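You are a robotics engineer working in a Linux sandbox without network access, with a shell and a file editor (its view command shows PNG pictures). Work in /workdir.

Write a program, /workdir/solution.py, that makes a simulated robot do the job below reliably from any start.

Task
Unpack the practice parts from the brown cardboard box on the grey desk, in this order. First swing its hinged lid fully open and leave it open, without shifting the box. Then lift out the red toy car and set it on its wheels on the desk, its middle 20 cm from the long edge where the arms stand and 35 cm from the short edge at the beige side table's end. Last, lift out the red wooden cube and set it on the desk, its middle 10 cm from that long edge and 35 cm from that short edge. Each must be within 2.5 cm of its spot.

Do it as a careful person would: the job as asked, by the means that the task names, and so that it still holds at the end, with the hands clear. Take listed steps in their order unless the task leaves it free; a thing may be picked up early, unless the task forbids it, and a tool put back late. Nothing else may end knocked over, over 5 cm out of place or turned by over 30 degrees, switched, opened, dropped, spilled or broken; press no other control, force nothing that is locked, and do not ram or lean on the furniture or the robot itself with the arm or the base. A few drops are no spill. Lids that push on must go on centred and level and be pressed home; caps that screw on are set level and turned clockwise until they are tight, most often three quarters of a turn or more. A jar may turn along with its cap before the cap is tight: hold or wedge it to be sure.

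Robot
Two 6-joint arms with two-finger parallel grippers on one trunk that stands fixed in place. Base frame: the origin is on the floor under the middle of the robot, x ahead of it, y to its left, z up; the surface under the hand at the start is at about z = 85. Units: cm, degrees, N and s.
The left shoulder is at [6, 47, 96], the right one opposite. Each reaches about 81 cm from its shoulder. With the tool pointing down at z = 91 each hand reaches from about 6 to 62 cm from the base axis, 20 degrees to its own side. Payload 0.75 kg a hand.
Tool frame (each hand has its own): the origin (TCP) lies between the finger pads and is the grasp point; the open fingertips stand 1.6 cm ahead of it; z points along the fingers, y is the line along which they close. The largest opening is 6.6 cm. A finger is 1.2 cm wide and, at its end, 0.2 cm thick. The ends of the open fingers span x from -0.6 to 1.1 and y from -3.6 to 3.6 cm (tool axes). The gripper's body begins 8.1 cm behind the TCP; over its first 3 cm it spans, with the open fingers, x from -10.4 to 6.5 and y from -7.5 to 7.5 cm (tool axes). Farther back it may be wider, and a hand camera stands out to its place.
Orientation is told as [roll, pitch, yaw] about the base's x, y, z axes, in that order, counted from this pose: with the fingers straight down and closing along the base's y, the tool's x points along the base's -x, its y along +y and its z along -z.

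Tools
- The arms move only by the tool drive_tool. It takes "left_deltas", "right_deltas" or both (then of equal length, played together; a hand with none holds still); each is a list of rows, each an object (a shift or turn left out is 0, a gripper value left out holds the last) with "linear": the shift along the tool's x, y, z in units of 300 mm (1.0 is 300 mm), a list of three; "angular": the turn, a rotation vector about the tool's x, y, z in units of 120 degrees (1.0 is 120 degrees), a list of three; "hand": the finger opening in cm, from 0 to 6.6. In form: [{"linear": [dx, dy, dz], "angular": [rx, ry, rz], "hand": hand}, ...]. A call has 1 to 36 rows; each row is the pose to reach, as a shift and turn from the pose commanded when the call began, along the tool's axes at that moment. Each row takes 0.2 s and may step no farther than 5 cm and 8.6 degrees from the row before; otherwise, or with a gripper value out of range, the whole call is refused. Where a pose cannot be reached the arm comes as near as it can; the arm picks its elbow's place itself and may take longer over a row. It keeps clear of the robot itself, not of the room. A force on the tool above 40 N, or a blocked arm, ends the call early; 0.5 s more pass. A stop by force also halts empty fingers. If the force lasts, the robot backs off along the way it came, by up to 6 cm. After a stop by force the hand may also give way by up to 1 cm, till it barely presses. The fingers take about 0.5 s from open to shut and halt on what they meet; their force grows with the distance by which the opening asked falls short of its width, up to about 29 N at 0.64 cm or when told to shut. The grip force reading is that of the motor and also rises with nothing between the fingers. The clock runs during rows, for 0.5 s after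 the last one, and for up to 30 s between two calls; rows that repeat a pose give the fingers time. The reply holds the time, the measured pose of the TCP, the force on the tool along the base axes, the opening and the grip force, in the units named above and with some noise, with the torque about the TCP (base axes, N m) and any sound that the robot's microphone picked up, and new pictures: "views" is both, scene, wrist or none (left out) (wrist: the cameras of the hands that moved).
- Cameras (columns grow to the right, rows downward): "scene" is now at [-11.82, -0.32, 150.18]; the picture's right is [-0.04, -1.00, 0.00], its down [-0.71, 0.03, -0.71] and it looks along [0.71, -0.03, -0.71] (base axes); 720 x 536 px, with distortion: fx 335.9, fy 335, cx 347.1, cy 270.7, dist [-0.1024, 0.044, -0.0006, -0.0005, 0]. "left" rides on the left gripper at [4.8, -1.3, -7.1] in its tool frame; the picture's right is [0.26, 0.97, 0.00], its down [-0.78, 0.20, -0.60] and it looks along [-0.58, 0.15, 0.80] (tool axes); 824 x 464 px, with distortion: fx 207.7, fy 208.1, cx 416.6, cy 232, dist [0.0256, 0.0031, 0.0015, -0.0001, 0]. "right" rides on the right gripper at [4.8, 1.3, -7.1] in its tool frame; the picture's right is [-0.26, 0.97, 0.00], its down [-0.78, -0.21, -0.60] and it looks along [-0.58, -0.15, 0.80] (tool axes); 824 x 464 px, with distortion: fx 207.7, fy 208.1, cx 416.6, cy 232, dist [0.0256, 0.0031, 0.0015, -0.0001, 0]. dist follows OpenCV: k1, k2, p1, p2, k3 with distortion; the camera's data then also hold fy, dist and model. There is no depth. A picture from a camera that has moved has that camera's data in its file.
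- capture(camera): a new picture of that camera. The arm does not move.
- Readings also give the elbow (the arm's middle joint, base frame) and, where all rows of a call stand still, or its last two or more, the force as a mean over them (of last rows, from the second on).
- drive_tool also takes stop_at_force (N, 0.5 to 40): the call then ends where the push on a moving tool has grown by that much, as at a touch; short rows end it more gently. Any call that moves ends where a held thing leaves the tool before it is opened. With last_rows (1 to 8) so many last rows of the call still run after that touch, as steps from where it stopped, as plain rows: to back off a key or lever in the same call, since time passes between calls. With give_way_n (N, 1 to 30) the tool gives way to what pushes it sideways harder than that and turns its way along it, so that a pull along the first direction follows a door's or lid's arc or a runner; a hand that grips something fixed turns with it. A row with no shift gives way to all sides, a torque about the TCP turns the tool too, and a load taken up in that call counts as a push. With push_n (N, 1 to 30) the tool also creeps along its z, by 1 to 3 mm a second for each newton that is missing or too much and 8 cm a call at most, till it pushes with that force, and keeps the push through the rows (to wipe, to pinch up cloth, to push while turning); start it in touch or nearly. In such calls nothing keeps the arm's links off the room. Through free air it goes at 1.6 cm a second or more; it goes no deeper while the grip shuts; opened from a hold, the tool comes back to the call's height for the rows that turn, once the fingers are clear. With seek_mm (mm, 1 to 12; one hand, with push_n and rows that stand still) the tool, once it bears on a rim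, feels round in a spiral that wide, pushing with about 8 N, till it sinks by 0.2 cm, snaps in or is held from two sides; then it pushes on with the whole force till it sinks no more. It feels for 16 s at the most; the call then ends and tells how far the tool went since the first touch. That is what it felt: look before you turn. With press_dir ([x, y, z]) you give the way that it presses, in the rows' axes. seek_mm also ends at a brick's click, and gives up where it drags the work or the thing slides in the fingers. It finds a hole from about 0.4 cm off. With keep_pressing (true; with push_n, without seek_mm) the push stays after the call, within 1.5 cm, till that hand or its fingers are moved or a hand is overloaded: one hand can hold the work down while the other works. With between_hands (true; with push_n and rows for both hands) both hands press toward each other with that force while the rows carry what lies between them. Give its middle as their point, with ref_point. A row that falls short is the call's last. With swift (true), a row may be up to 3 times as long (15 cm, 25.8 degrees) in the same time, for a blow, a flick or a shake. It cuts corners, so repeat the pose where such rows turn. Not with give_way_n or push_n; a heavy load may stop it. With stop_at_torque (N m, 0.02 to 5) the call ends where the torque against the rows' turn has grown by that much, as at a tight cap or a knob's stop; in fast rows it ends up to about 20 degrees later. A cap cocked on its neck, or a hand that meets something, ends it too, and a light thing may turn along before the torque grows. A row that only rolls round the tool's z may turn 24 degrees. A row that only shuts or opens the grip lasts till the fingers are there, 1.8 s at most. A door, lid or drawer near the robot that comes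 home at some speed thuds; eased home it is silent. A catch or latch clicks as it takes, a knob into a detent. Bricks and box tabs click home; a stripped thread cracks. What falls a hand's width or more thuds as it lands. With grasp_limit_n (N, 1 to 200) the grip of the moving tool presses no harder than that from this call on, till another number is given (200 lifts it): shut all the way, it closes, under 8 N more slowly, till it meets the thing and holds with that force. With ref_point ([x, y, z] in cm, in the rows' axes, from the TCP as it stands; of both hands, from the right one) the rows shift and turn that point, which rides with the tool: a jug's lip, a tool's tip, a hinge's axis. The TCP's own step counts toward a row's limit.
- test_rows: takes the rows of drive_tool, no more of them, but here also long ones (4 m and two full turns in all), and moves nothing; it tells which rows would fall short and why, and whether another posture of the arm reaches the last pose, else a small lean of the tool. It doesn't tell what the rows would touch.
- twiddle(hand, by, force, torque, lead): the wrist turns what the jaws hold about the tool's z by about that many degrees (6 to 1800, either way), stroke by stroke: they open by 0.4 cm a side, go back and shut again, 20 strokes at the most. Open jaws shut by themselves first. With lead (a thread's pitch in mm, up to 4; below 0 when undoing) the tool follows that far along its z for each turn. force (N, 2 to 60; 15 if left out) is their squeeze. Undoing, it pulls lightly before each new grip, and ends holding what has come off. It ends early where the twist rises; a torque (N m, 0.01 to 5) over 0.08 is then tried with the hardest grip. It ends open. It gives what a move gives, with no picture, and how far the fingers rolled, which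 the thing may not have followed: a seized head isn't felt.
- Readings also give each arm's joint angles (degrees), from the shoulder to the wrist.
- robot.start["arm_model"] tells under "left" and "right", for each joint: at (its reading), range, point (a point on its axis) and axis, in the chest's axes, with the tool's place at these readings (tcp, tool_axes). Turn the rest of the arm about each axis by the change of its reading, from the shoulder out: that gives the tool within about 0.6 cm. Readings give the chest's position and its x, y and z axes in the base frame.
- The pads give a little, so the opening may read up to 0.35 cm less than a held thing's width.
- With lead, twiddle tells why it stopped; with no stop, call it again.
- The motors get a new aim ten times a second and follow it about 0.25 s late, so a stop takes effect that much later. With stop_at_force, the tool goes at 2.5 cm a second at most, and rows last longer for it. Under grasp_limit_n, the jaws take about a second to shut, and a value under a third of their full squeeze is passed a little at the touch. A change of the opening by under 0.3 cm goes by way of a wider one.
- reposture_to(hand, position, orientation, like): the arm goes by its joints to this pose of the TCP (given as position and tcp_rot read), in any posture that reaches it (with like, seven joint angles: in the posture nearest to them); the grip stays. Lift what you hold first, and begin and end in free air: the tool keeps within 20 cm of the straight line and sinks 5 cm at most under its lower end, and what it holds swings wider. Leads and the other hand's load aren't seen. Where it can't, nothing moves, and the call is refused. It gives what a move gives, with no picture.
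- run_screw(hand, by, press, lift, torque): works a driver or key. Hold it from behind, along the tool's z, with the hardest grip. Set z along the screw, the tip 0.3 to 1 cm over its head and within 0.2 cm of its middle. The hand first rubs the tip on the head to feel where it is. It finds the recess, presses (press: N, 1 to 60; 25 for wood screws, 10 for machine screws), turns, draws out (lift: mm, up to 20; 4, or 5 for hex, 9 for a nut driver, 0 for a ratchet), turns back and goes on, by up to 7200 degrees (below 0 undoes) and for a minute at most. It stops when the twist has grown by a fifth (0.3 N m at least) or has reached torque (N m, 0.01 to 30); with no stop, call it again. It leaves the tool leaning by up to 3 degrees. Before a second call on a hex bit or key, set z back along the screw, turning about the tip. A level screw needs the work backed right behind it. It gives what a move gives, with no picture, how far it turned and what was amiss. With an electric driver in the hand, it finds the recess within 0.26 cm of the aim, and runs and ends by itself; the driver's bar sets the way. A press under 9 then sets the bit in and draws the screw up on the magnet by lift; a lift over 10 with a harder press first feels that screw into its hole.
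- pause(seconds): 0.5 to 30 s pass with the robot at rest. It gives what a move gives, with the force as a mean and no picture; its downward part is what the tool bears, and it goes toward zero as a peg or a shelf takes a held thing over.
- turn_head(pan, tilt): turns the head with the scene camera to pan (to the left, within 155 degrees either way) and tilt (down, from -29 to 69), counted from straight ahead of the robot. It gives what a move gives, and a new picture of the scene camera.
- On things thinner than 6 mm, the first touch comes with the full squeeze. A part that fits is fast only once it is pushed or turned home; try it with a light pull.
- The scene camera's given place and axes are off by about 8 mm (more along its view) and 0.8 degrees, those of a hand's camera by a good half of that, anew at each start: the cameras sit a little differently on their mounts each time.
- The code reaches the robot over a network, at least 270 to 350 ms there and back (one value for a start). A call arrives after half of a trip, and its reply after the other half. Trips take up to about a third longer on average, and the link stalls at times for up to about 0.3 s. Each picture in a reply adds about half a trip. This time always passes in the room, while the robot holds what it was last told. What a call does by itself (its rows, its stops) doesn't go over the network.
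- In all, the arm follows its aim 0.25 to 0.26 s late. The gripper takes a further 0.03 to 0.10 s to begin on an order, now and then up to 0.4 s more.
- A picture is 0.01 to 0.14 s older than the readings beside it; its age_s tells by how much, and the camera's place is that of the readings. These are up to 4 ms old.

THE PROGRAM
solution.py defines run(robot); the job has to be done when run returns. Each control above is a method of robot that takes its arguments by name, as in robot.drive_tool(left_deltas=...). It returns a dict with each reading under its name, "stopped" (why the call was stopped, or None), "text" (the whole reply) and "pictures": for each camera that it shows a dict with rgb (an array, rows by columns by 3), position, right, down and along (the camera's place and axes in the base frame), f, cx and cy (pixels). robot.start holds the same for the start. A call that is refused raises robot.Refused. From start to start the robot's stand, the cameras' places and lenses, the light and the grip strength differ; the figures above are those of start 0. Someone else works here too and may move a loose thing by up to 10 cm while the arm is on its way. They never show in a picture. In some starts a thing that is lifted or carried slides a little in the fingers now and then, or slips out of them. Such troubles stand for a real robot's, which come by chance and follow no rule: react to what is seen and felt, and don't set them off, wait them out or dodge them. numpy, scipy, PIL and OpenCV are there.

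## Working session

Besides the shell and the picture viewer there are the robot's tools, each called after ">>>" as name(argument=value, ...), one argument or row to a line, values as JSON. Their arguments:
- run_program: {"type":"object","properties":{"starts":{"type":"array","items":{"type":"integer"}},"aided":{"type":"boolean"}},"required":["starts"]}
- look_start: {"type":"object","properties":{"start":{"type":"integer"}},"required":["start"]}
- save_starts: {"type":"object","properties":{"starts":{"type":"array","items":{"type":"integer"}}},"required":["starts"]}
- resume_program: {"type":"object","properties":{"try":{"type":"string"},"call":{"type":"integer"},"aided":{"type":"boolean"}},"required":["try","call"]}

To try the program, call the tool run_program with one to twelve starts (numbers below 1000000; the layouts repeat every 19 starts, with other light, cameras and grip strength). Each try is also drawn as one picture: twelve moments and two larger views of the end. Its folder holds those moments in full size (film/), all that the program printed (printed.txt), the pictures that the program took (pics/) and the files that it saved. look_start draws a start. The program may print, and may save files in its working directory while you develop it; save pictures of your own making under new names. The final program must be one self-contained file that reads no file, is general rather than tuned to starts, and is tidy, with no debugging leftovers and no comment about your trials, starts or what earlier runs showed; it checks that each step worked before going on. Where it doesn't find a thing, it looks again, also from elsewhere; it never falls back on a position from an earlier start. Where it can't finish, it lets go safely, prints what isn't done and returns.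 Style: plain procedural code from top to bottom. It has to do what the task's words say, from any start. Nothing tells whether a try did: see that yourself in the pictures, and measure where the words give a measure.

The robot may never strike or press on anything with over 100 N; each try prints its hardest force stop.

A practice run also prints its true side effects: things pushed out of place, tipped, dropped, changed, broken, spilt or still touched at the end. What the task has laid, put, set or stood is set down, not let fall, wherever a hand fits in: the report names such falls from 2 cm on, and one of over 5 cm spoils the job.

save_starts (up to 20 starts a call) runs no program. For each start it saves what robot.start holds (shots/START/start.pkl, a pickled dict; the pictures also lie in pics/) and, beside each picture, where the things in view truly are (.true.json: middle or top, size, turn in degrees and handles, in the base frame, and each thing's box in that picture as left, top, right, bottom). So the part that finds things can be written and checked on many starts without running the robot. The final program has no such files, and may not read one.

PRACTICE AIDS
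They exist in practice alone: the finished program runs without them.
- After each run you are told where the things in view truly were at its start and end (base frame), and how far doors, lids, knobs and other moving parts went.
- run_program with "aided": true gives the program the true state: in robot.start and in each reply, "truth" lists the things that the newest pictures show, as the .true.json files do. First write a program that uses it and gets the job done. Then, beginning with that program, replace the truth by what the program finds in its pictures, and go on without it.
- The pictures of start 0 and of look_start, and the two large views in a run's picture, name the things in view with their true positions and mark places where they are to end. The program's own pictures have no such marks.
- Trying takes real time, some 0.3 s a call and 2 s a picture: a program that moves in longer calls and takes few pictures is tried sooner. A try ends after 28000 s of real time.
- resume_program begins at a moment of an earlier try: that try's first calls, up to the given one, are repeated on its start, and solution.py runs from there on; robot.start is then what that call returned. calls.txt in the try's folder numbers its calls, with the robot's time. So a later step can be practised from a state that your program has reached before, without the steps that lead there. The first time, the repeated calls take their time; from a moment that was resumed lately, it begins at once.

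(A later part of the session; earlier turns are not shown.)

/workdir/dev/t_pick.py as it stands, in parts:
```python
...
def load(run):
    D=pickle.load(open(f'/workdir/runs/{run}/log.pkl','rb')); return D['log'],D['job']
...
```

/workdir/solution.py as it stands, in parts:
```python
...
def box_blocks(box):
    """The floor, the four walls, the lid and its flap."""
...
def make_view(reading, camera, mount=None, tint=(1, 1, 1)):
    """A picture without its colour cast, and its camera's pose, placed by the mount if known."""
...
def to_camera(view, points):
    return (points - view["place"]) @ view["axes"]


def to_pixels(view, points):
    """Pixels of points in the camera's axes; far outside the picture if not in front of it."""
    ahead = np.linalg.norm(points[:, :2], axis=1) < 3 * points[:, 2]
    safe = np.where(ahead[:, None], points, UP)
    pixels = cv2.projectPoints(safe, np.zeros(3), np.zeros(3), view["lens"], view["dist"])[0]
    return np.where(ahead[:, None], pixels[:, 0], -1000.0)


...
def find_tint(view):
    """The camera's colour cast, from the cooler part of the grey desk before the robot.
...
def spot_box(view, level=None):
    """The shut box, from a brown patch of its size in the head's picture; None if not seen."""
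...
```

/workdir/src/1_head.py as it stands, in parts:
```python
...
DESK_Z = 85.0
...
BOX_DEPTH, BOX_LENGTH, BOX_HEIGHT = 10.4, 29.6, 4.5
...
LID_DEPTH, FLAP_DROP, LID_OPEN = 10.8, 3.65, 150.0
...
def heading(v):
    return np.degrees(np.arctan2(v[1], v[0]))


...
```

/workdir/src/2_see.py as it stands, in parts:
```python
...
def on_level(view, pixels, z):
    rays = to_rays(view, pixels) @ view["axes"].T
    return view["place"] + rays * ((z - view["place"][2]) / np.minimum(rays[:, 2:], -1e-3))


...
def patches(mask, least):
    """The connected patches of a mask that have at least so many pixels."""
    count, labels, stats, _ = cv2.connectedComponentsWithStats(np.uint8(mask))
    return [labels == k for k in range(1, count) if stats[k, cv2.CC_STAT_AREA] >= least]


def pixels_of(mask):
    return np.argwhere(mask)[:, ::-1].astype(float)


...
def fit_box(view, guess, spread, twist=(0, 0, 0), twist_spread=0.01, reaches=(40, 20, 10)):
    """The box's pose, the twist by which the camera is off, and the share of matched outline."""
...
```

```bash
cd /workdir && cmp solution.py dev/solution_v5.py && echo same && wc -l solution.py && python3 -c "import ast;ast.parse(open('solution.py').read());print('ok')" && grep -n "open(\|pickle\|truth\|imwrite\|imread" solution.py; cat dev/t_when.py; grep -n "^def " solution.py
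```

```text
same
1379 solution.py
ok
import sys,json,glob,numpy as np
sys.path.insert(0,'/workdir/dev'); import sol as S
from PIL import Image
np.set_printoptions(precision=1,suppress=True)
run=sys.argv[1]
def rd(f):
    j=json.load(open(f[:-4]+'.json')); j['rgb']=np.array(Image.open(f).convert('RGB')); return {'pictures':{'scene':j}}
fs=sorted(glob.glob(f'runs/{run}/pics/*_scene.png'))
tint=S.find_tint(S.make_view(rd(fs[0]),'scene')); job={}
for f in fs[1:]:
    v=S.make_view(rd(f),'scene',None,tint)
    if 'box' not in job: job['box']=S.spot_box(v)
    else: S.track_box(job,v)
    th=S.find_things(v,job['box'])
    print(f[-13:-10],job['box'],{n:(p[0],int(S.tilt_of(p[1]))) for n,p in th.items()})
110:def unit(v):
114:def turn(vector):
118:def turn_vector(matrix):
122:def heading(v):
126:def box_point(box, point):
130:def in_box_axes(box, point):
134:def is_in_box(box, point):
138:def floor_under(box, point):
142:def lid_point(angle, out, under):
147:def box_blocks(box):
161:def solid_box(box):
165:def thick_walls(box):
172:def edge_samples(blocks, step):
186:def frame_points(parts, step):
193:def rest_height(name, axes):
198:def tilt_of(axes):
202:def hit_depth(origin, rays, blocks):
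213:def rays_hit(origin, rays, blocks, length=np.inf):
217:def distance_to(points, blocks):
227:def finger_blocks(opening, margin=0.0):
242:def tool_pose(reading, hand):
247:def colour_maps(rgb):
260:def make_view(reading, camera, mount=None, tint=(1, 1, 1)):
282:def to_camera(view, points):
286:def to_pixels(view, points):
294:def to_rays(view, pixels):
300:def on_level(view, pixels, z):
305:def in_picture(view, pixels, border=3):
310:def sample(image, pixels):
316:def find_tint(view):
334:def patches(mask, least):
340:def pixels_of(mask):
344:def fit_edges(view, passes, model, outline, start, prior, spread, bleed=0.0):
393:def find_mount(view):
432:def fit_box(view, guess, spread, twist=(0, 0, 0), twist_spread=0.01, reaches=(40, 20, 10)):
462:def spot_box(view, level=None):
479:def find_spots(view, box):
521:def red_rays(view):
529:def colour_check(view, name, pose, blocks):
547:def fit_thing(view, reds, labels, name, guess, height_spread, blocks, margins):
601:def is_good(fit):
606:def worth(fits):
617:def find_things(view, box):
656:def arm_at(job, hand, tcp, pointing):
666:def roll_at(job, hand, tcp, tool):
671:def tool_with_roll(job, hand, tcp, pointing, roll):
676:def strain(job, hand, tcp, tool):
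685:def within_reach(job, hand, tcp, tool):
695:def path_between(job, hand, start, end, pace):
710:def drive(job, hand, rows, **options):
719:def move(job, hand, poses, pace=2.5, opening=None, look=False):
738:def nudge(job, hand, shift, pace=1.0):
744:def set_fingers(job, hand, opening):
749:def park(job, hand):
764:def view_of(job, camera):
768:def head_view(job):
773:def hand_look(job, hand, guess, twist, spread):
789:def calibrate(job):
804:def find_box_and_spots(job):
819:def track_box(job, view):
853:def tip_for(angle):
858:def hook_pose(box, twist, angle, offset=(0, 0, 0)):
865:def hook_tip(job, box, twist):
870:def move_tip(job, box, twist, tool, tip, pace, look=False):
875:def look_at_box(job, guess, twist, lids, spread, most_shift=3.0):
884:def hook_the_flap(job):
915:def raise_the_flap(job, box, twist, start, deeper):
929:def swing_the_lid(job, box, twist):
950:def unhook(job, box, twist):
959:def open_lid(job):
978:def hand_points(opening):
984:def way_out(tool):
990:def straddle(name, pose, tool, shift, gaps, depth):
1002:def is_like(tool, other):
1007:def grasps_of(job, name, pose, hands, obstacles, tight, doubt):
1045:def places_for(job, name, pose, grasp, spot, limit):
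1071:def level_path(job, hand, start, end, lift, pace):
1077:def room_along(path, points, blocks):
1082:def best_place(job, name, pose, grasp, spot, blocks, limit):
1101:def lowest_route(job, name, pose, plan, blocks):
1123:def plan_move(job, name, things, box, spot, hands, doubt):
1146:def carried_over(pose, old_box, new_box):
1152:def look_from_hand(job, hand, box, twist):
1158:def survey(job, wanted):
1176:def look_at_thing(job, hand, name, things, box, twist):
1193:def size_up(job, name, seen):
1220:def pick_up(job, name, plan, things, box, twist):
1250:def is_holding(job, hand):
1254:def let_go(job, hand, opening):
1262:def lower_to_touch(job, hand, expected):
1279:def carry_and_set(job, name, plan, off, twist):
1297:def back_off(job):
1316:def move_thing(job, name, seen):
1327:def is_done(job, step, things):
1342:def unpack(job):
1365:def run(robot):
```

```bash
cd /workdir && sed -n '/^def track_box/,/^def [a-su-z]/p' solution.py | head -90; sed -n '/^def spot_box/,/^def [a-rt-z]/p' solution.py | head -70
```

```text
def track_box(job, view):
    """Find the box anew in the head's picture, shut, open or half open."""
    box, spread = job["box"], [3, 3, 0.01, 5, 8]
    if box[4] > 90:
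        fit = fit_box(view, np.r_[box[:4], LID_OPEN], spread[:4] + [0.01], reaches=(8, 5))
        if fit[2] > 0.7:
            job["box"] = fit[0]
            return
    shut = spot_box(view, box[2])
    if shut is not None:
        job["box"] = shut
        return
    brown = np.float32(view["brown"]) - 0.5

    def overlap(pose):
        mask = np.zeros(brown.shape, np.uint8)
        for middle, axes, half in box_blocks(pose):
            corners = to_pixels(view, to_camera(view, middle + (SIGNS * half) @ axes.T))
            cv2.fillConvexPoly(mask, cv2.convexHull(np.int32(corners.round())), 1)
        return cv2.sumElems(brown * mask)[0]

    shifts, fits = np.arange(-12, 13, 2), []
    for lid in (0, 45, 90, LID_OPEN):
        guess = max((np.r_[box[:4] + [x, y, 0, 0], lid] for x in shifts for y in shifts),
                    key=overlap)
        fits.append(fit_box(view, guess, spread, reaches=(14, 8, 5)))
    box, _, share = max(fits, key=lambda fit: fit[2])
    if share < 0.45:
        raise Setback("the box is not to be made out")
    job["box"] = box


# ---------------------------------------------------------------- the lid

def tip_for(angle):
    """Where the hooking fingertip is, in the box's axes, with the lid at this angle."""
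    return lid_point(angle, *(np.interp(angle, HOOK_PATH[:, 0], HOOK_PATH[:, k]) for k in (1, 2)))


def hook_pose(box, twist, angle, offset=(0, 0, 0)):
def spot_box(view, level=None):
    """The shut box, from a brown patch of its size in the head's picture; None if not seen."""
    best, best_share = None, 0.75
    for patch in patches(cv2.erode(np.uint8(view["brown"]), np.ones((3, 3))), 500):
        ground = on_level(view, pixels_of(patch), DESK_Z + 0.6 * BOX_HEIGHT)[:, :2]
        corners = cv2.boxPoints(cv2.minAreaRect(np.float32(ground)))
        short, long = sorted((corners[1] - corners[0], corners[2] - corners[1]), key=np.linalg.norm)
        if not (8 < np.linalg.norm(short) < 20 and 22 < np.linalg.norm(long) < 38):
            continue
        guess = np.r_[corners.mean(0), level or DESK_Z, heading(short * np.sign(short[0])), 0]
        box, _, share = fit_box(view, guess, [3, 3, 0.01 if level else 1.5, 5, 0.01],
                                reaches=(10, 6))
        if share > best_share:
            best, best_share = box, share
    return best


def find_spots(view, box):
```

```bash
cd /workdir && cat dev/build.sh && ls src && cat > dev/t_far.py <<'EOF'
import sys,json,glob,numpy as np,cv2,importlib.util
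spec=importlib.util.spec_from_file_location('S','/workdir/solution.py'); S=importlib.util.module_from_spec(spec); spec.loader.exec_module(S)
from PIL import Image
np.set_printoptions(precision=1,suppress=True)
run=sys.argv[1]
def rd(f):
    j=json.load(open(f[:-4]+'.json')); j['rgb']=np.array(Image.open(f).convert('RGB')); return {'pictures':{'scene':j}}
fs=sorted(glob.glob(f'runs/{run}/pics/*_scene.png'))
tint=S.find_tint(S.make_view(rd(fs[0]),'scene'))
drawn=False
for f in fs:
    r=rd(f); v=S.make_view(r,'scene',None,tint)
    b=S.spot_box(v,85.0)
    print(f[-13:-10],b)
    if b is not None and b[0]>100 and not drawn:
        im=r['pictures']['scene']['rgb'].copy()
        for m,a,h in S.box_blocks(b):
            c=S.to_pixels(v,S.to_camera(v,m+(S.SIGNS*h)@a.T))
            cv2.polylines(im,[cv2.convexHull(np.int32(c.round()))],True,(0,255,0),1)
        Image.fromarray(np.hstack([im,np.repeat(np.uint8(v['brown'])[...,None]*255,3,2)])).save('dev/far_box.png'); drawn=True
EOF
python3 dev/t_far.py 053_start40737
```

```text
#!/bin/bash
cd /workdir; cat src/[1-9]_*.py > solution.py; cp solution.py dev/sol.py
if [ "$1" != final ]; then cat dev/debug.py >> solution.py; fi
1_head.py
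2_see.py
3_things.py
4_move.py
5_lid.py
6_plan.py
7_carry.py
8_run.py
000 [35.8 10.  85.  -0.5  0. ]
001 [190.4  58.6  85.   -3.7  -0. ]
003 [190.5  58.8  85.   -4.2  -0. ]
032 [190.4  58.7  85.   -3.7  -0. ]
063 [190.5  58.7  85.   -4.2  -0. ]
090 [190.5  58.7  85.   -4.   -0. ]
115 [190.4  58.7  85.   -4.   -0. ]
```

```bash
cd /workdir && sed -n 1,108p solution.py; sed -n 428,461p solution.py; sed -n 786,818p solution.py; grep -n "spot_box\|track_box" solution.py
```

```text
"""Open the cardboard box, then set its toy car and its cube on their spots on the desk.

Units are cm and degrees, in the base frame unless said otherwise.
A block is (middle, axes as columns, half sizes).
A box pose is [x, y, z of the desk, yaw, lid angle]; the box's own x points to its hinge.
A thing's pose is (middle, axes as columns); its own x is its length and its own z is up.
"""
import functools
import itertools

import cv2
import numpy as np
from scipy.optimize import least_squares
from scipy.spatial.transform import Rotation

HANDS = ("left", "right")
UP = np.array([0.0, 0.0, 1.0])
TOOL_DOWN = np.diag([-1.0, 1.0, -1.0])
SIGNS = np.array(list(itertools.product((-1.0, 1.0), repeat=3)))
DESK_Z = 85.0
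PARK = {"left": np.array([28.0, 40.0, 108.0]), "right": np.array([28.0, -38.0, 108.0])}
HEAD_POSES = ((-8, 52), (-22, 46), (10, 56), (-8, 38))
LOOKOUTS = (("left", -1, 4, 18), ("right", -3, -24, 20), ("left", -6, 20, 20))

# The arms: shoulder to wrist when stretched and at most in use, and wrist to TCP.
ARM_LENGTH, MOST_SPAN, HAND_LENGTH = 60.6, 58.8, 20.0
MOST_BEND, MOST_ROLL = 120.0, 162.0

# The job: each spot is given from the desk's near long edge and from its right short edge.
STEPS = ("lid", "car", "cube")
SPOTS = {"car": (20.0, 35.0), "cube": (10.0, 35.0)}
TOLERANCE = 2.5
CLOSE_ENOUGH = 1.4
ATTEMPTS = 14

# The box: outer sizes, and the lid with the flap that hangs in front of the front wall.
BOX_DEPTH, BOX_LENGTH, BOX_HEIGHT = 10.4, 29.6, 4.5
CARD, BOX_FLOOR = 0.3, 0.4
HINGE = np.array([5.2, 0.0, 4.65])
LID_DEPTH, FLAP_DROP, LID_OPEN = 10.8, 3.65, 150.0

# How far a box pose may be off when its lid's angle is known, or its level, or all but that angle.
LID_KNOWN = (2, 2, 1.5, 3, 0.01)
LEVEL_KNOWN = (2, 2, 0.3, 3, 6)
PLACE_KNOWN = (0.6, 1, 0.4, 1, 8)

# The things: their half sizes, and the middles and half sizes of their red and their dark parts.
HALF = {"car": np.array([4.35, 1.45, 1.38]), "cube": np.array([2.0, 2.0, 2.0])}
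RED = {"car": [([-1.68, 0, -0.27], [2.68, 1.42, 0.56]), ([2.6, 0, -0.52], [1.6, 1.42, 0.31]),
               ([1.8, 0, -0.3], [0.9, 1.42, 0.5]), ([-0.7, 0, 1.3], [1.2, 1.23, 0.06])],
       "cube": [([0, 0, 0], [1.95, 1.95, 1.95])]}
DARK = {"car": [([-0.6, 0, 0.55], [1.9, 1.27, 0.2]), ([-0.65, 0, 1.0], [1.45, 1.23, 0.22])]
        + [([x, y, -0.68], [0.6, 0.2, 0.7]) for x in (-2.65, 2.65) for y in (-1.62, 1.62)],
        "cube": []}
# How a car may lie after a fall: on either side, on its roof, or with one end up on a wall.
TOPPLED, PROPPED = ([113, 0, 0], [-113, 0, 0], [180, 0, 0]), ([0, 35, 0], [0, -35, 0])
RED_BLEED = 0.6
WIDE, NARROW = (2.0, 1.2, 0.8, 0.6), (0.9, 0.6, 0.5)
WAYS = np.array([[np.cos(a), np.sin(a)] for a in np.radians(np.arange(0, 360, 15))])
GRID = (np.mgrid[:40, :40].reshape(2, -1).T + 0.5) / 40

# The gripper, in tool axes; a finger's y counts outward from its pad.
OPEN = 6.6
FINGER_OUTLINE = np.array([[1.16, 0.93, -0.09], [0.85, 0.04, 1.65],
                           [-0.15, 0.01, 1.56], [-1.27, 0.32, -1.59]])
FINGER_SECTIONS = np.array([  # z, least x, greatest x, inner y, outer y
    [-7.2, -2.6, 2.3, 0.7, 2.6], [-5.0, -2.9, 2.7, 0.6, 2.6], [-3.0, -1.9, 2.2, 0.4, 2.35],
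    [-1.5, -1.3, 1.45, 0.3, 1.75], [1.6, -0.2, 0.9, 0.0, 0.2]])
HAND_BODY = [  # middle and half sizes of the rail, the camera, the bracket and the wrist
    ([-0.3, 0, -8.6], [2.7, 7.5, 1.2]), ([5.4, 0, -7.9], [1.0, 2.2, 1.0]),
    ([-6.6, 0, -12.0], [3.8, 2.4, 2.2]), ([0, 0, -15.0], [3.5, 3.5, 5.0])]
PAD = np.array([0.3, 0.0, 0.7])
FINGERTIPS = np.array([0.35, 0.0, 1.6]) + SIGNS * [0.6, 0.2, 0.0]

# Grasps, first for open and then for tight places: how far the fingertips go below the thing's
# middle, the hand's roll, its shift along the thing, and the gap at either finger.
EVEN_GAPS, UNEVEN_GAPS = ((0.6, 0.6), (0.85, 0.85), (1.25, 1.25)), ((0.1, 0.7), (0.7, 0.1))
GRASPS = {"car": (([0.93], [0], [0, -0.5, 0.5], EVEN_GAPS),
                  ([0.93], [0, -13, 13, -26, 26, -42, 42], [0, -0.7, 0.7], UNEVEN_GAPS)),
          "cube": (([1.1, 0.5], [0], [0], EVEN_GAPS),
                   ([0.5, -0.1, -0.6], [0], [0, -0.6, 0.6], UNEVEN_GAPS))}
LEAST_ROOM = ((-0.25, 0.1), (-0.8, 0.7))  # for the fingers and for the hand's body
LIFT, HOVER = 7.0, 3.0  # the highest that a thing is carried, and its height over its place

# The tilts at which a thing may be let go, each with its cost: upright, about to fall on its
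# wheels, about to fall on its side.
SET_TILTS = ((0, 0.0), (38, 4.0), (126, 7.0))

# The hook: the left hand with one finger above the other, and that lower finger's tip.
HOOK_LEVEL = np.array([[0.0, 0.0, 1.0], [1.0, 0.0, 0.0], [0.0, 1.0, 0.0]])
HOOK_TIP = np.array([0.35, -3.3, 1.68])
HOOK_PATH = np.array([  # lid angle; the tip's place out from the hinge and under the lid; pitch
    [0, 10.4, 4.1, 37], [1, 10.26, 3.9, 37], [3.5, 10.19, 3.87, 37], [8.5, 10.1, 3.86, 37],
    [14, 10.02, 3.75, 37], [19.5, 9.94, 3.63, 37], [25, 9.84, 3.47, 37], [32, 9.7, 3.42, 37],
    [45, 9.2, 3.3, 37], [60, 8.5, 2.5, 37], [75, 8.5, 1.5, 37], [90, 8.5, 0.5, 37],
    [105, 8.5, 0.3, 40], [135, 8.5, 0.3, 50], [143, 8.5, 0.3, 55]])
FLAP_CLEAR = 32


class Setback(Exception):
    """An attempt went wrong; the hand backs off and the step begins again with a new look."""


class GiveUp(Exception):
    """A step cannot be done."""


# ---------------------------------------------------------------- geometry
                         np.array([0.5, 0.5, 0.5, 0.3, 0.3, 0.3]))
    return (place + x[:3], axes @ turn(x[3:])), share


def fit_box(view, guess, spread, twist=(0, 0, 0), twist_spread=0.01, reaches=(40, 20, 10)):
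    """The box's pose, the twist by which the camera is off, and the share of matched outline."""
    brown = cv2.morphologyEx(np.uint8(view["brown"]), cv2.MORPH_OPEN, np.ones((3, 3)))
    brown = cv2.GaussianBlur(np.float32(brown), (0, 0), 1.0)

    def camera(x):
        off = turn(x[5:])
        return view["pivot"] + off @ (view["place"] - view["pivot"]), off @ view["axes"]

    def model(x):
        place, axes = camera(x)
        points, directions = edge_samples(box_blocks(x[:5]), 0.6)
        return (points - place) @ axes, directions @ axes

    def outline(x):
        place, axes = camera(x)
        points, directions = model(x)
        across = 2e-4 * unit(np.cross(points, directions))
        back, forth = (rays_hit(place, (unit(points) + side * across) @ axes.T, box_blocks(x[:5]))
                       for side in (-1, 1))
        return back.astype(int) - forth, lambda rays: rays_hit(
            view["place"], rays @ view["axes"].T, view["fingers"])

    start = np.r_[guess, twist]
    passes = [(brown, reach, 0.3) for reach in reaches] + [(view["card"], 3, 3)] * 2
    x, share = fit_edges(view, passes, model, outline, start, start,
                         np.r_[spread, np.full(3, twist_spread)], bleed=0.4)
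    return x[:5], x[5:], share


    return view, box, twist, share


def calibrate(job):
    """Each camera's colour cast, and each hand camera's mount."""
    job["tint"] = {camera: find_tint(make_view(job["now"], camera))
                   for camera in ("scene",) + HANDS}
    fits = {hand: find_mount(make_view(job["now"], hand)) for hand in HANDS}
    for hand, side in zip(HANDS, (1, -1)):
        for x, y in ((34, 42), (36, 22)):
            if fits[hand][1] < 0.85:
                move(job, hand, [(np.array([x, side * y, DESK_Z + 16]), TOOL_DOWN)],
                     opening=OPEN, look=True)
                fits[hand] = max(fits[hand], find_mount(make_view(job["now"], hand)),
                                 key=lambda fit: fit[1])
    job["mount"] = {hand: fit[0] for hand, fit in fits.items()}


def find_box_and_spots(job):
    """Turn the head till it sees the shut box and the desk's corner, and leave it there."""
    for number, (pan, tilt) in enumerate(HEAD_POSES * 2):
        if number == len(HEAD_POSES):
            for hand in HANDS:
                park(job, hand)
        job["now"] = job["robot"].turn_head(pan=pan, tilt=tilt)
        view = view_of(job, "scene")
        job["box"] = spot_box(view)
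        job["spots"] = None if job["box"] is None else find_spots(view, job["box"])
        if job["spots"]:
            return
    raise GiveUp("the box and the desk's corner were not found")


462:def spot_box(view, level=None):
812:        job["box"] = spot_box(view)
819:def track_box(job, view):
827:    shut = spot_box(view, box[2])
1161:    track_box(job, view)
```

View /workdir/dev/far_box.png

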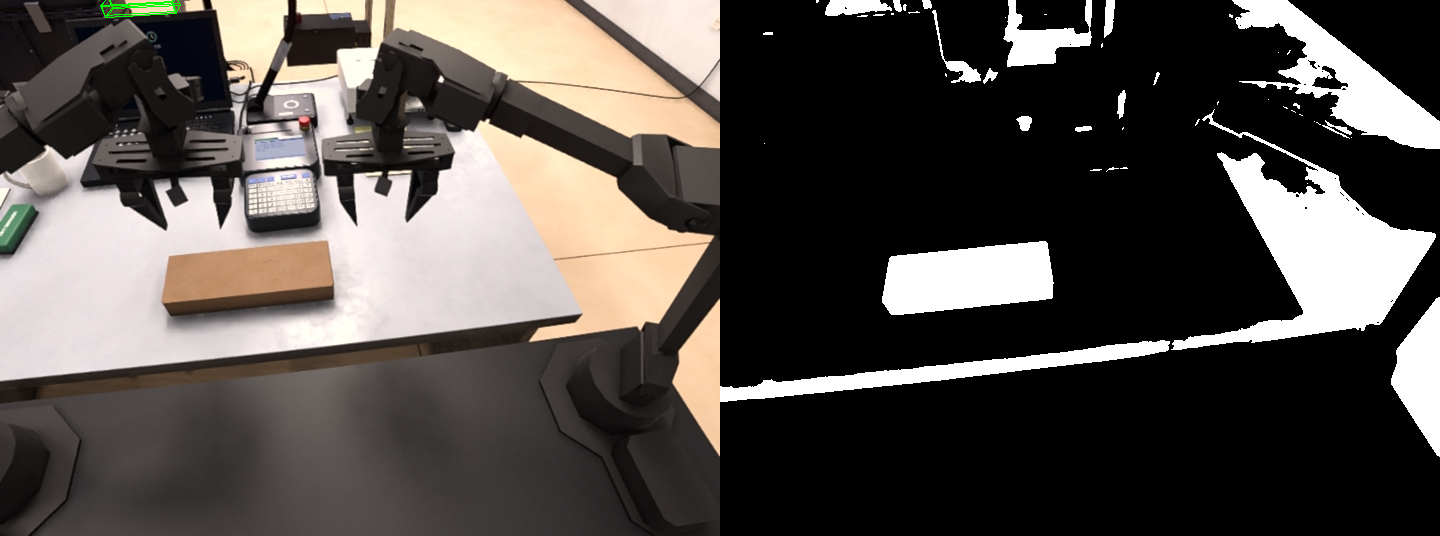

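```bash
cd /workdir && sed -n 479,520p solution.py; sed -n 1155,1176p solution.py; sed -n 1297,1379p solution.py; head -30 runs/053_start40737/calls.txt; cat runs/053_start40737/printed.txt; ls runs/053_start40737/pics | head -20
```

```text
def find_spots(view, box):
    """Both spots and the near edge's heading, from the desk's edges in the head's picture."""
    step = 0.25
    x, y = np.meshgrid(np.arange(5, 75, step), np.arange(-85, 45, step), indexing="ij")
    ground = np.column_stack([x.ravel(), y.ravel(), np.full(x.size, box[2])])
    pixels = to_pixels(view, to_camera(view, ground)).reshape(*x.shape, 2)
    bright = sample(view["bright"], pixels) * in_picture(view, pixels)
    warm = sample(view["warm"], pixels)
    around = (np.hypot(x - box[0], y - box[1]) < 30) & (np.abs(warm) < 0.1)
    if around.sum() < 2000:
        return None
    level = np.percentile(bright[around], 70)
    grey = cv2.erode(np.uint8((bright > 0.6 * level) & (warm < 0.14)), np.ones((3, 3)))
    desk = max(patches(grey, 1), key=lambda patch: np.sum(patch & around))
    desk = cv2.dilate(np.uint8(desk), np.ones((3, 3)))

    columns = np.flatnonzero(desk.any(0))
    rows = desk.argmax(0)[columns]
    near = np.column_stack([x[rows, columns] - step / 2, y[rows, columns]])
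    on_line = np.zeros(len(near), bool)
    for a, b in itertools.combinations(near[::12], 2):
        way = unit(b - a)
        fits = np.abs((near - a) @ [way[1], -way[0]]) < 0.4
        on_line = fits if fits.sum() > on_line.sum() else on_line
    if on_line.sum() * step < 45:
        return None
    slope, offset = np.polyfit(near[on_line, 1], near[on_line, 0], 1)
    inward, leftward = unit(np.array([1, -slope])), unit(np.array([slope, 1]))

    rows = np.flatnonzero(desk.any(1))
    columns = desk.argmax(1)[rows]
    end = np.column_stack([x[rows, columns], y[rows, columns] - step / 2]) - [offset, 0]
    beyond = np.maximum(columns - 6, 0)
    floor = (warm[rows, beyond] > 0.16) & (bright[rows, beyond] > 0.4 * level)
    ends = end[floor & (end @ inward > 1) & (end @ inward < 35)] @ leftward
    if len(ends) == 0 or np.sum(np.abs(ends - np.median(ends)) < 0.7) * step < 4:
        return None
    corner = np.array([offset, 0]) + np.median(ends) * leftward
    return {name: np.r_[corner + depth * inward + length * leftward, box[2]]
            for name, (depth, length) in SPOTS.items()}


    return (view, seen, seen_twist) if share > 0.5 else (view, box, np.zeros(3))


def survey(job, wanted):
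    """The things' poses as the head sees them; the hands look for the wanted one if need be."""
    view = head_view(job)
    track_box(job, view)
    things = find_things(view, job["box"])
    for hand, *offset in LOOKOUTS:
        if wanted not in SPOTS or wanted in things or job["box"][4] < 90:
            break
        box = np.r_[job["box"][:2], DESK_Z, job["box"][3:]]
        tcp = box_point(box, offset)
        move(job, hand, [(tcp, tool_with_roll(job, hand, tcp, -UP, 0))], opening=OPEN, look=True)
        view, box, _ = look_from_hand(job, hand, box, np.zeros(3))
        for name, pose in find_things(view, box).items():
            things.setdefault(name, carried_over(pose, box, job["box"]))
        park(job, hand)
    return things


def look_at_thing(job, hand, name, things, box, twist):
def back_off(job):
    """Set down whatever the busy hand still holds, and park it."""
    hand = job["busy"]
    for _ in range(3):
        try:
            if is_holding(job, hand):
                try:
                    lower_to_touch(job, hand, DESK_Z + 2)
                finally:
                    let_go(job, hand, job["held"] + 1.2)
            job["held"] = None
            park(job, hand)
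            return
        except Setback as setback:
            print("Backing off:", setback)


# ---------------------------------------------------------------- the job

def move_thing(job, name, seen):
    """Pick a thing up and set it down; it counts as handled if it was set down upright."""
    plan, things, box, twist = size_up(job, name, seen)
    job["handled"].discard(name)
    off, twist = pick_up(job, name, plan, things, box, twist)
    carry_and_set(job, name, plan, off, twist)
    if tilt_of(things[name][1]) < 60:
        job["handled"].add(name)
        job["moves"][name] += 1


def is_done(job, step, things):
    """Whether a hand has finished the step and the newest look agrees."""
    if step not in job["handled"]:
        return False
    if step == "lid":
        return job["box"][4] > LID_OPEN - 25
    if step not in things:
        return False
    middle, axes = things[step]
    miss = np.linalg.norm((middle - job["spots"][step])[:2])
    if job["moves"][step] < 3:
        return miss < CLOSE_ENOUGH and tilt_of(axes) < 30
    return miss < TOLERANCE - 0.5


def unpack(job):
    """Look, and take the first step that is not done, till a look finds all in order."""
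    tries = dict.fromkeys(STEPS, 0)
    while tries[job["to do"][0]] <= ATTEMPTS:
        try:
            things = survey(job, job["to do"][0])
            job["to do"] = [step for step in STEPS if not is_done(job, step, things)]
            if not job["to do"]:
                return
            step = job["to do"][0]
            if tries[step] == ATTEMPTS:
                break
            if step == "lid":
                open_lid(job)
            elif step in things:
                move_thing(job, step, things)
        except Setback as setback:
            print("Once more:", setback)
        tries[job["to do"][0]] += 1
        back_off(job)
    raise GiveUp(f"too many attempts with the {job['to do'][0]} failed")


def run(robot):
    chest, axes = np.array(robot.start["chest position"]), np.array(robot.start["chest axes"])
    job = {"robot": robot, "now": robot.start, "busy": "left", "held": None, "level": None,
           "to do": STEPS, "handled": set(), "moves": dict.fromkeys(STEPS, 0), "tried grasps": [],
           "shoulder": {hand: chest + robot.start["arm_model"][hand]["point"][1] @ axes
                        for hand in HANDS}}
    try:
        calibrate(job)
        find_box_and_spots(job)
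        park(job, "right")
        unpack(job)
        print("Done: the lid is open, and the car and the cube are on their spots.")
    except (GiveUp, Setback, robot.Refused) as trouble:
        back_off(job)
        print(f"Not done: {', '.join(job['to do'])} ({trouble}).")
1 1.7 s turn_head
2 5.8 s drive_tool
3 6.9 s drive_tool
4 13.1 s drive_tool
5 15.8 s drive_tool
6 18.6 s drive_tool
7 21.3 s drive_tool
8 23.9 s drive_tool
9 26.1 s drive_tool
10 28.0 s drive_tool
11 29.2 s drive_tool
12 30.9 s drive_tool
13 32.6 s drive_tool
14 34.1 s drive_tool
15 35.6 s drive_tool
16 37.3 s drive_tool
17 42.1 s drive_tool
18 49.2 s drive_tool
19 52.4 s drive_tool
20 53.9 s drive_tool
21 55.9 s drive_tool
22 61.4 s drive_tool
23 62.4 s drive_tool
24 75.3 s drive_tool
25 86.3 s drive_tool
26 89.1 s drive_tool
27 91.9 s drive_tool
28 94.0 s drive_tool
29 95.5 s drive_tool
30 97.2 s drive_tool
Done: the lid is open, and the car and the cube are on their spots.
000_left.json
000_left.png
000_right.json
000_right.png
000_scene.json
000_scene.png
001_scene.json
001_scene.png
003_scene.json
003_scene.png
004_left.json
004_left.png
006_left.json
006_left.png
007_left.json
007_left.png
009_left.json
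009_left.png
010_left.json
010_left.png
```

```bash
cd /workdir && python3 - <<'EOF'
import re
p='src/2_see.py'; s=open(p).read()
old=s[s.index('def spot_box'):s.index('def find_spots')]
new='''def spot_box(view, known=None):
    """The shut box, from a brown patch of its size in reach or near its known place; else None."""
    if known is None:
        centre, radius, level, level_spread = np.zeros(2), BOX_REACH, DESK_Z, 1.5
    else:
        centre, radius, level, level_spread = known[:2], BOX_STRAY, known[2], 0.01
    best, best_share = None, 0.75
    for patch in patches(cv2.erode(np.uint8(view["brown"]), np.ones((3, 3))), 500):
        ground = on_level(view, pixels_of(patch), DESK_Z + 0.6 * BOX_HEIGHT)[:, :2]
        corners = cv2.boxPoints(cv2.minAreaRect(np.float32(ground)))
        short, long = sorted((corners[1] - corners[0], corners[2] - corners[1]), key=np.linalg.norm)
        if not (8 < np.linalg.norm(short) < 20 and 22 < np.linalg.norm(long) < 38):
            continue
        if np.linalg.norm(corners.mean(0) - centre) > radius:
            continue
        guess = np.r_[corners.mean(0), level, heading(short * np.sign(short[0])), 0]
        box, _, share = fit_box(view, guess, [3, 3, level_spread, 5, 0.01], reaches=(10, 6))
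        if share > best_share:
            best, best_share = box, share
    return best


'''
open(p,'w').write(s.replace(old,new))
p='src/1_head.py'; s=open(p).read()
s=s.replace('''LID_DEPTH, FLAP_DROP, LID_OPEN = 10.8, 3.65, 150.0
''','''LID_DEPTH, FLAP_DROP, LID_OPEN = 10.8, 3.65, 150.0

# How far from the base the box is looked for, and how far from where it was last seen.
BOX_REACH, BOX_STRAY = 75.0, 20.0
''')
open(p,'w').write(s)
p='src/4_move.py'; s=open(p).read()
assert 'spot_box(view, box[2])' in s
open(p,'w').write(s.replace('spot_box(view, box[2])','spot_box(view, box)'))
EOF
bash dev/build.sh final && diff dev/solution_v5.py solution.py; awk 'length>100' solution.py | wc -l; nproc; ls runs | tail -50 | tr '\n' ' '; ls shots | wc -l
```

```text
41a42,44
> # How far from the base the box is looked for, and how far from where it was last seen.
> BOX_REACH, BOX_STRAY = 75.0, 20.0
> 
462,463c465,470
< def spot_box(view, level=None):
<     """The shut box, from a brown patch of its size in the head's picture; None if not seen."""
---
> def spot_box(view, known=None):
>     """The shut box, from a brown patch of its size in reach or near its known place; else None."""
>     if known is None:
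>         centre, radius, level, level_spread = np.zeros(2), BOX_REACH, DESK_Z, 1.5
>     else:
>         centre, radius, level, level_spread = known[:2], BOX_STRAY, known[2], 0.01
471,473c478,481
<         guess = np.r_[corners.mean(0), level or DESK_Z, heading(short * np.sign(short[0])), 0]
<         box, _, share = fit_box(view, guess, [3, 3, 0.01 if level else 1.5, 5, 0.01],
<                                 reaches=(10, 6))
---
>         if np.linalg.norm(corners.mean(0) - centre) > radius:
>             continue
>         guess = np.r_[corners.mean(0), level, heading(short * np.sign(short[0])), 0]
>         box, _, share = fit_box(view, guess, [3, 3, level_spread, 5, 0.01], reaches=(10, 6))
827c835
<     shut = spot_box(view, box[2])
---
>     shut = spot_box(view, box)
0
2
046_start26424 047_start0 047_start1 047_start10 047_start13 047_start16 047_start17 047_start2 047_start3 047_start4 047_start6 048_start11 048_start12 048_start14 048_start15 048_start18 048_start2 048_start5 048_start7 048_start8 048_start9 049_start27525 049_start28626 049_start29727 049_start30828 049_start31929 049_start33030 049_start34131 049_start35232 049_start36333 049_start37434 049_start38535 049_start39636 050_start37434 052_start1101 052_start16515 052_start37434 052_start9909 053_start40737 053_start41838 053_start42939 053_start44040 053_start45141 053_start46242 053_start47343 053_start48444 053_start49545 053_start50646 053_start51747 053_start52848 20
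```

```bash
cd /workdir && cat > dev/t_far2.py <<'EOF'
import sys,json,glob,numpy as np,importlib.util
from multiprocessing import Pool
from PIL import Image
def load(n,p):
    spec=importlib.util.spec_from_file_location(n,p); m=importlib.util.module_from_spec(spec); spec.loader.exec_module(m); return m
O=load('O','/workdir/dev/solution_v5.py'); N=load('N','/workdir/solution.py')
np.set_printoptions(precision=1,suppress=True)
def rd(f):
    j=json.load(open(f[:-4]+'.json')); j['rgb']=np.array(Image.open(f).convert('RGB')); return {'pictures':{'scene':j}}
def one(run):
    fs=sorted(glob.glob(f'{run}/pics/*_scene.png'))
    if len(fs)<3: return run,None,[]
    tint=N.find_tint(N.make_view(rd(fs[0]),'scene'))
    v=N.make_view(rd(fs[1]),'scene',None,tint)
    o,n=O.spot_box(v),N.spot_box(v); out=[]
    def differ(a,b): return (a is None)!=(b is None) or (a is not None and np.abs(a-b).max()>1e-6)
    if differ(o,n): out.append(('first',o,n))
    if n is None: return run,None,out
    for f in fs[2:]:
        v=N.make_view(rd(f),'scene',None,tint)
        a,b=O.spot_box(v,n[2]),N.spot_box(v,n)
        if differ(a,b): out.append((f[-13:-10],a,b))
    return run,n,out
runs=[r for r in sorted(glob.glob('/workdir/runs/*_start*')) if int(r.split('/')[-1][:3])>=40]
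with Pool(4) as p: res=p.map(one,runs)
d=[np.hypot(*n[:2]) for _,n,_ in res if n is not None]
print(len(res),'runs; found',len(d),'box distance',min(d),max(d))
for r,n,out in res:
    if out or n is None: print(r.split('/')[-1],n,out)
EOF
OMP_NUM_THREADS=1 timeout 560 python3 dev/t_far2.py
```

```text
87 runs; found 85 box distance 35.616680868186535 44.469256424613405
040_start8808 None []
045_start16 None []
053_start40737 [34.9 10.1 86.6 -0.7  0. ] [('032', array([185.4,  56.4,  86.6,  -2. ,  -0. ]), None), ('063', array([185.4,  56.5,  86.6,  -2.8,  -0. ]), None), ('090', array([185.4,  56.7,  86.6,  -2.7,  -0. ]), None), ('115', array([185.4,  56.5,  86.6,  -2.3,  -0. ]), None)]
```

```bash
cd /workdir && cp solution.py dev/solution_v6.py && for r in 040_start8808 045_start16; do echo $r; ls runs/$r runs/$r/pics | head -24 | tr '\n' ' '; echo; head -3 runs/$r/calls.txt; head -5 runs/$r/printed.txt; done; ls runs | grep -c "53949\|55050\|56151\|57252\|58353\|59454\|60555\|61656\|62757\|63858\|64959\|66060"
```

```text
040_start8808
runs/040_start8808: calls.txt film film.png pics printed.txt solution.py  runs/040_start8808/pics: 061_right.json 061_right.png 063_right.json 063_right.png 063_scene.json 063_scene.png 
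1 1.5 s turn_head
2 5.3 s drive_tool
3 6.3 s drive_tool
136.7 [([32.9, -3.9, 86.6], 0)]
045_start16
runs/045_start16: calls.txt film film.png log.pkl out.txt pics printed.txt solution.py  runs/045_start16/pics: 084_scene.json 084_scene.png 085_scene.json 085_scene.png 088_right.json 088_right.png 089_right.json 089_right.png 090_right.json 090_right.png 092_right.json 092_right.png 112_scene.json 
1 1.7 s turn_head
2 6.6 s drive_tool
3 7.7 s drive_tool
Done: the lid is open, and the car and the cube are on their spots.
0
```

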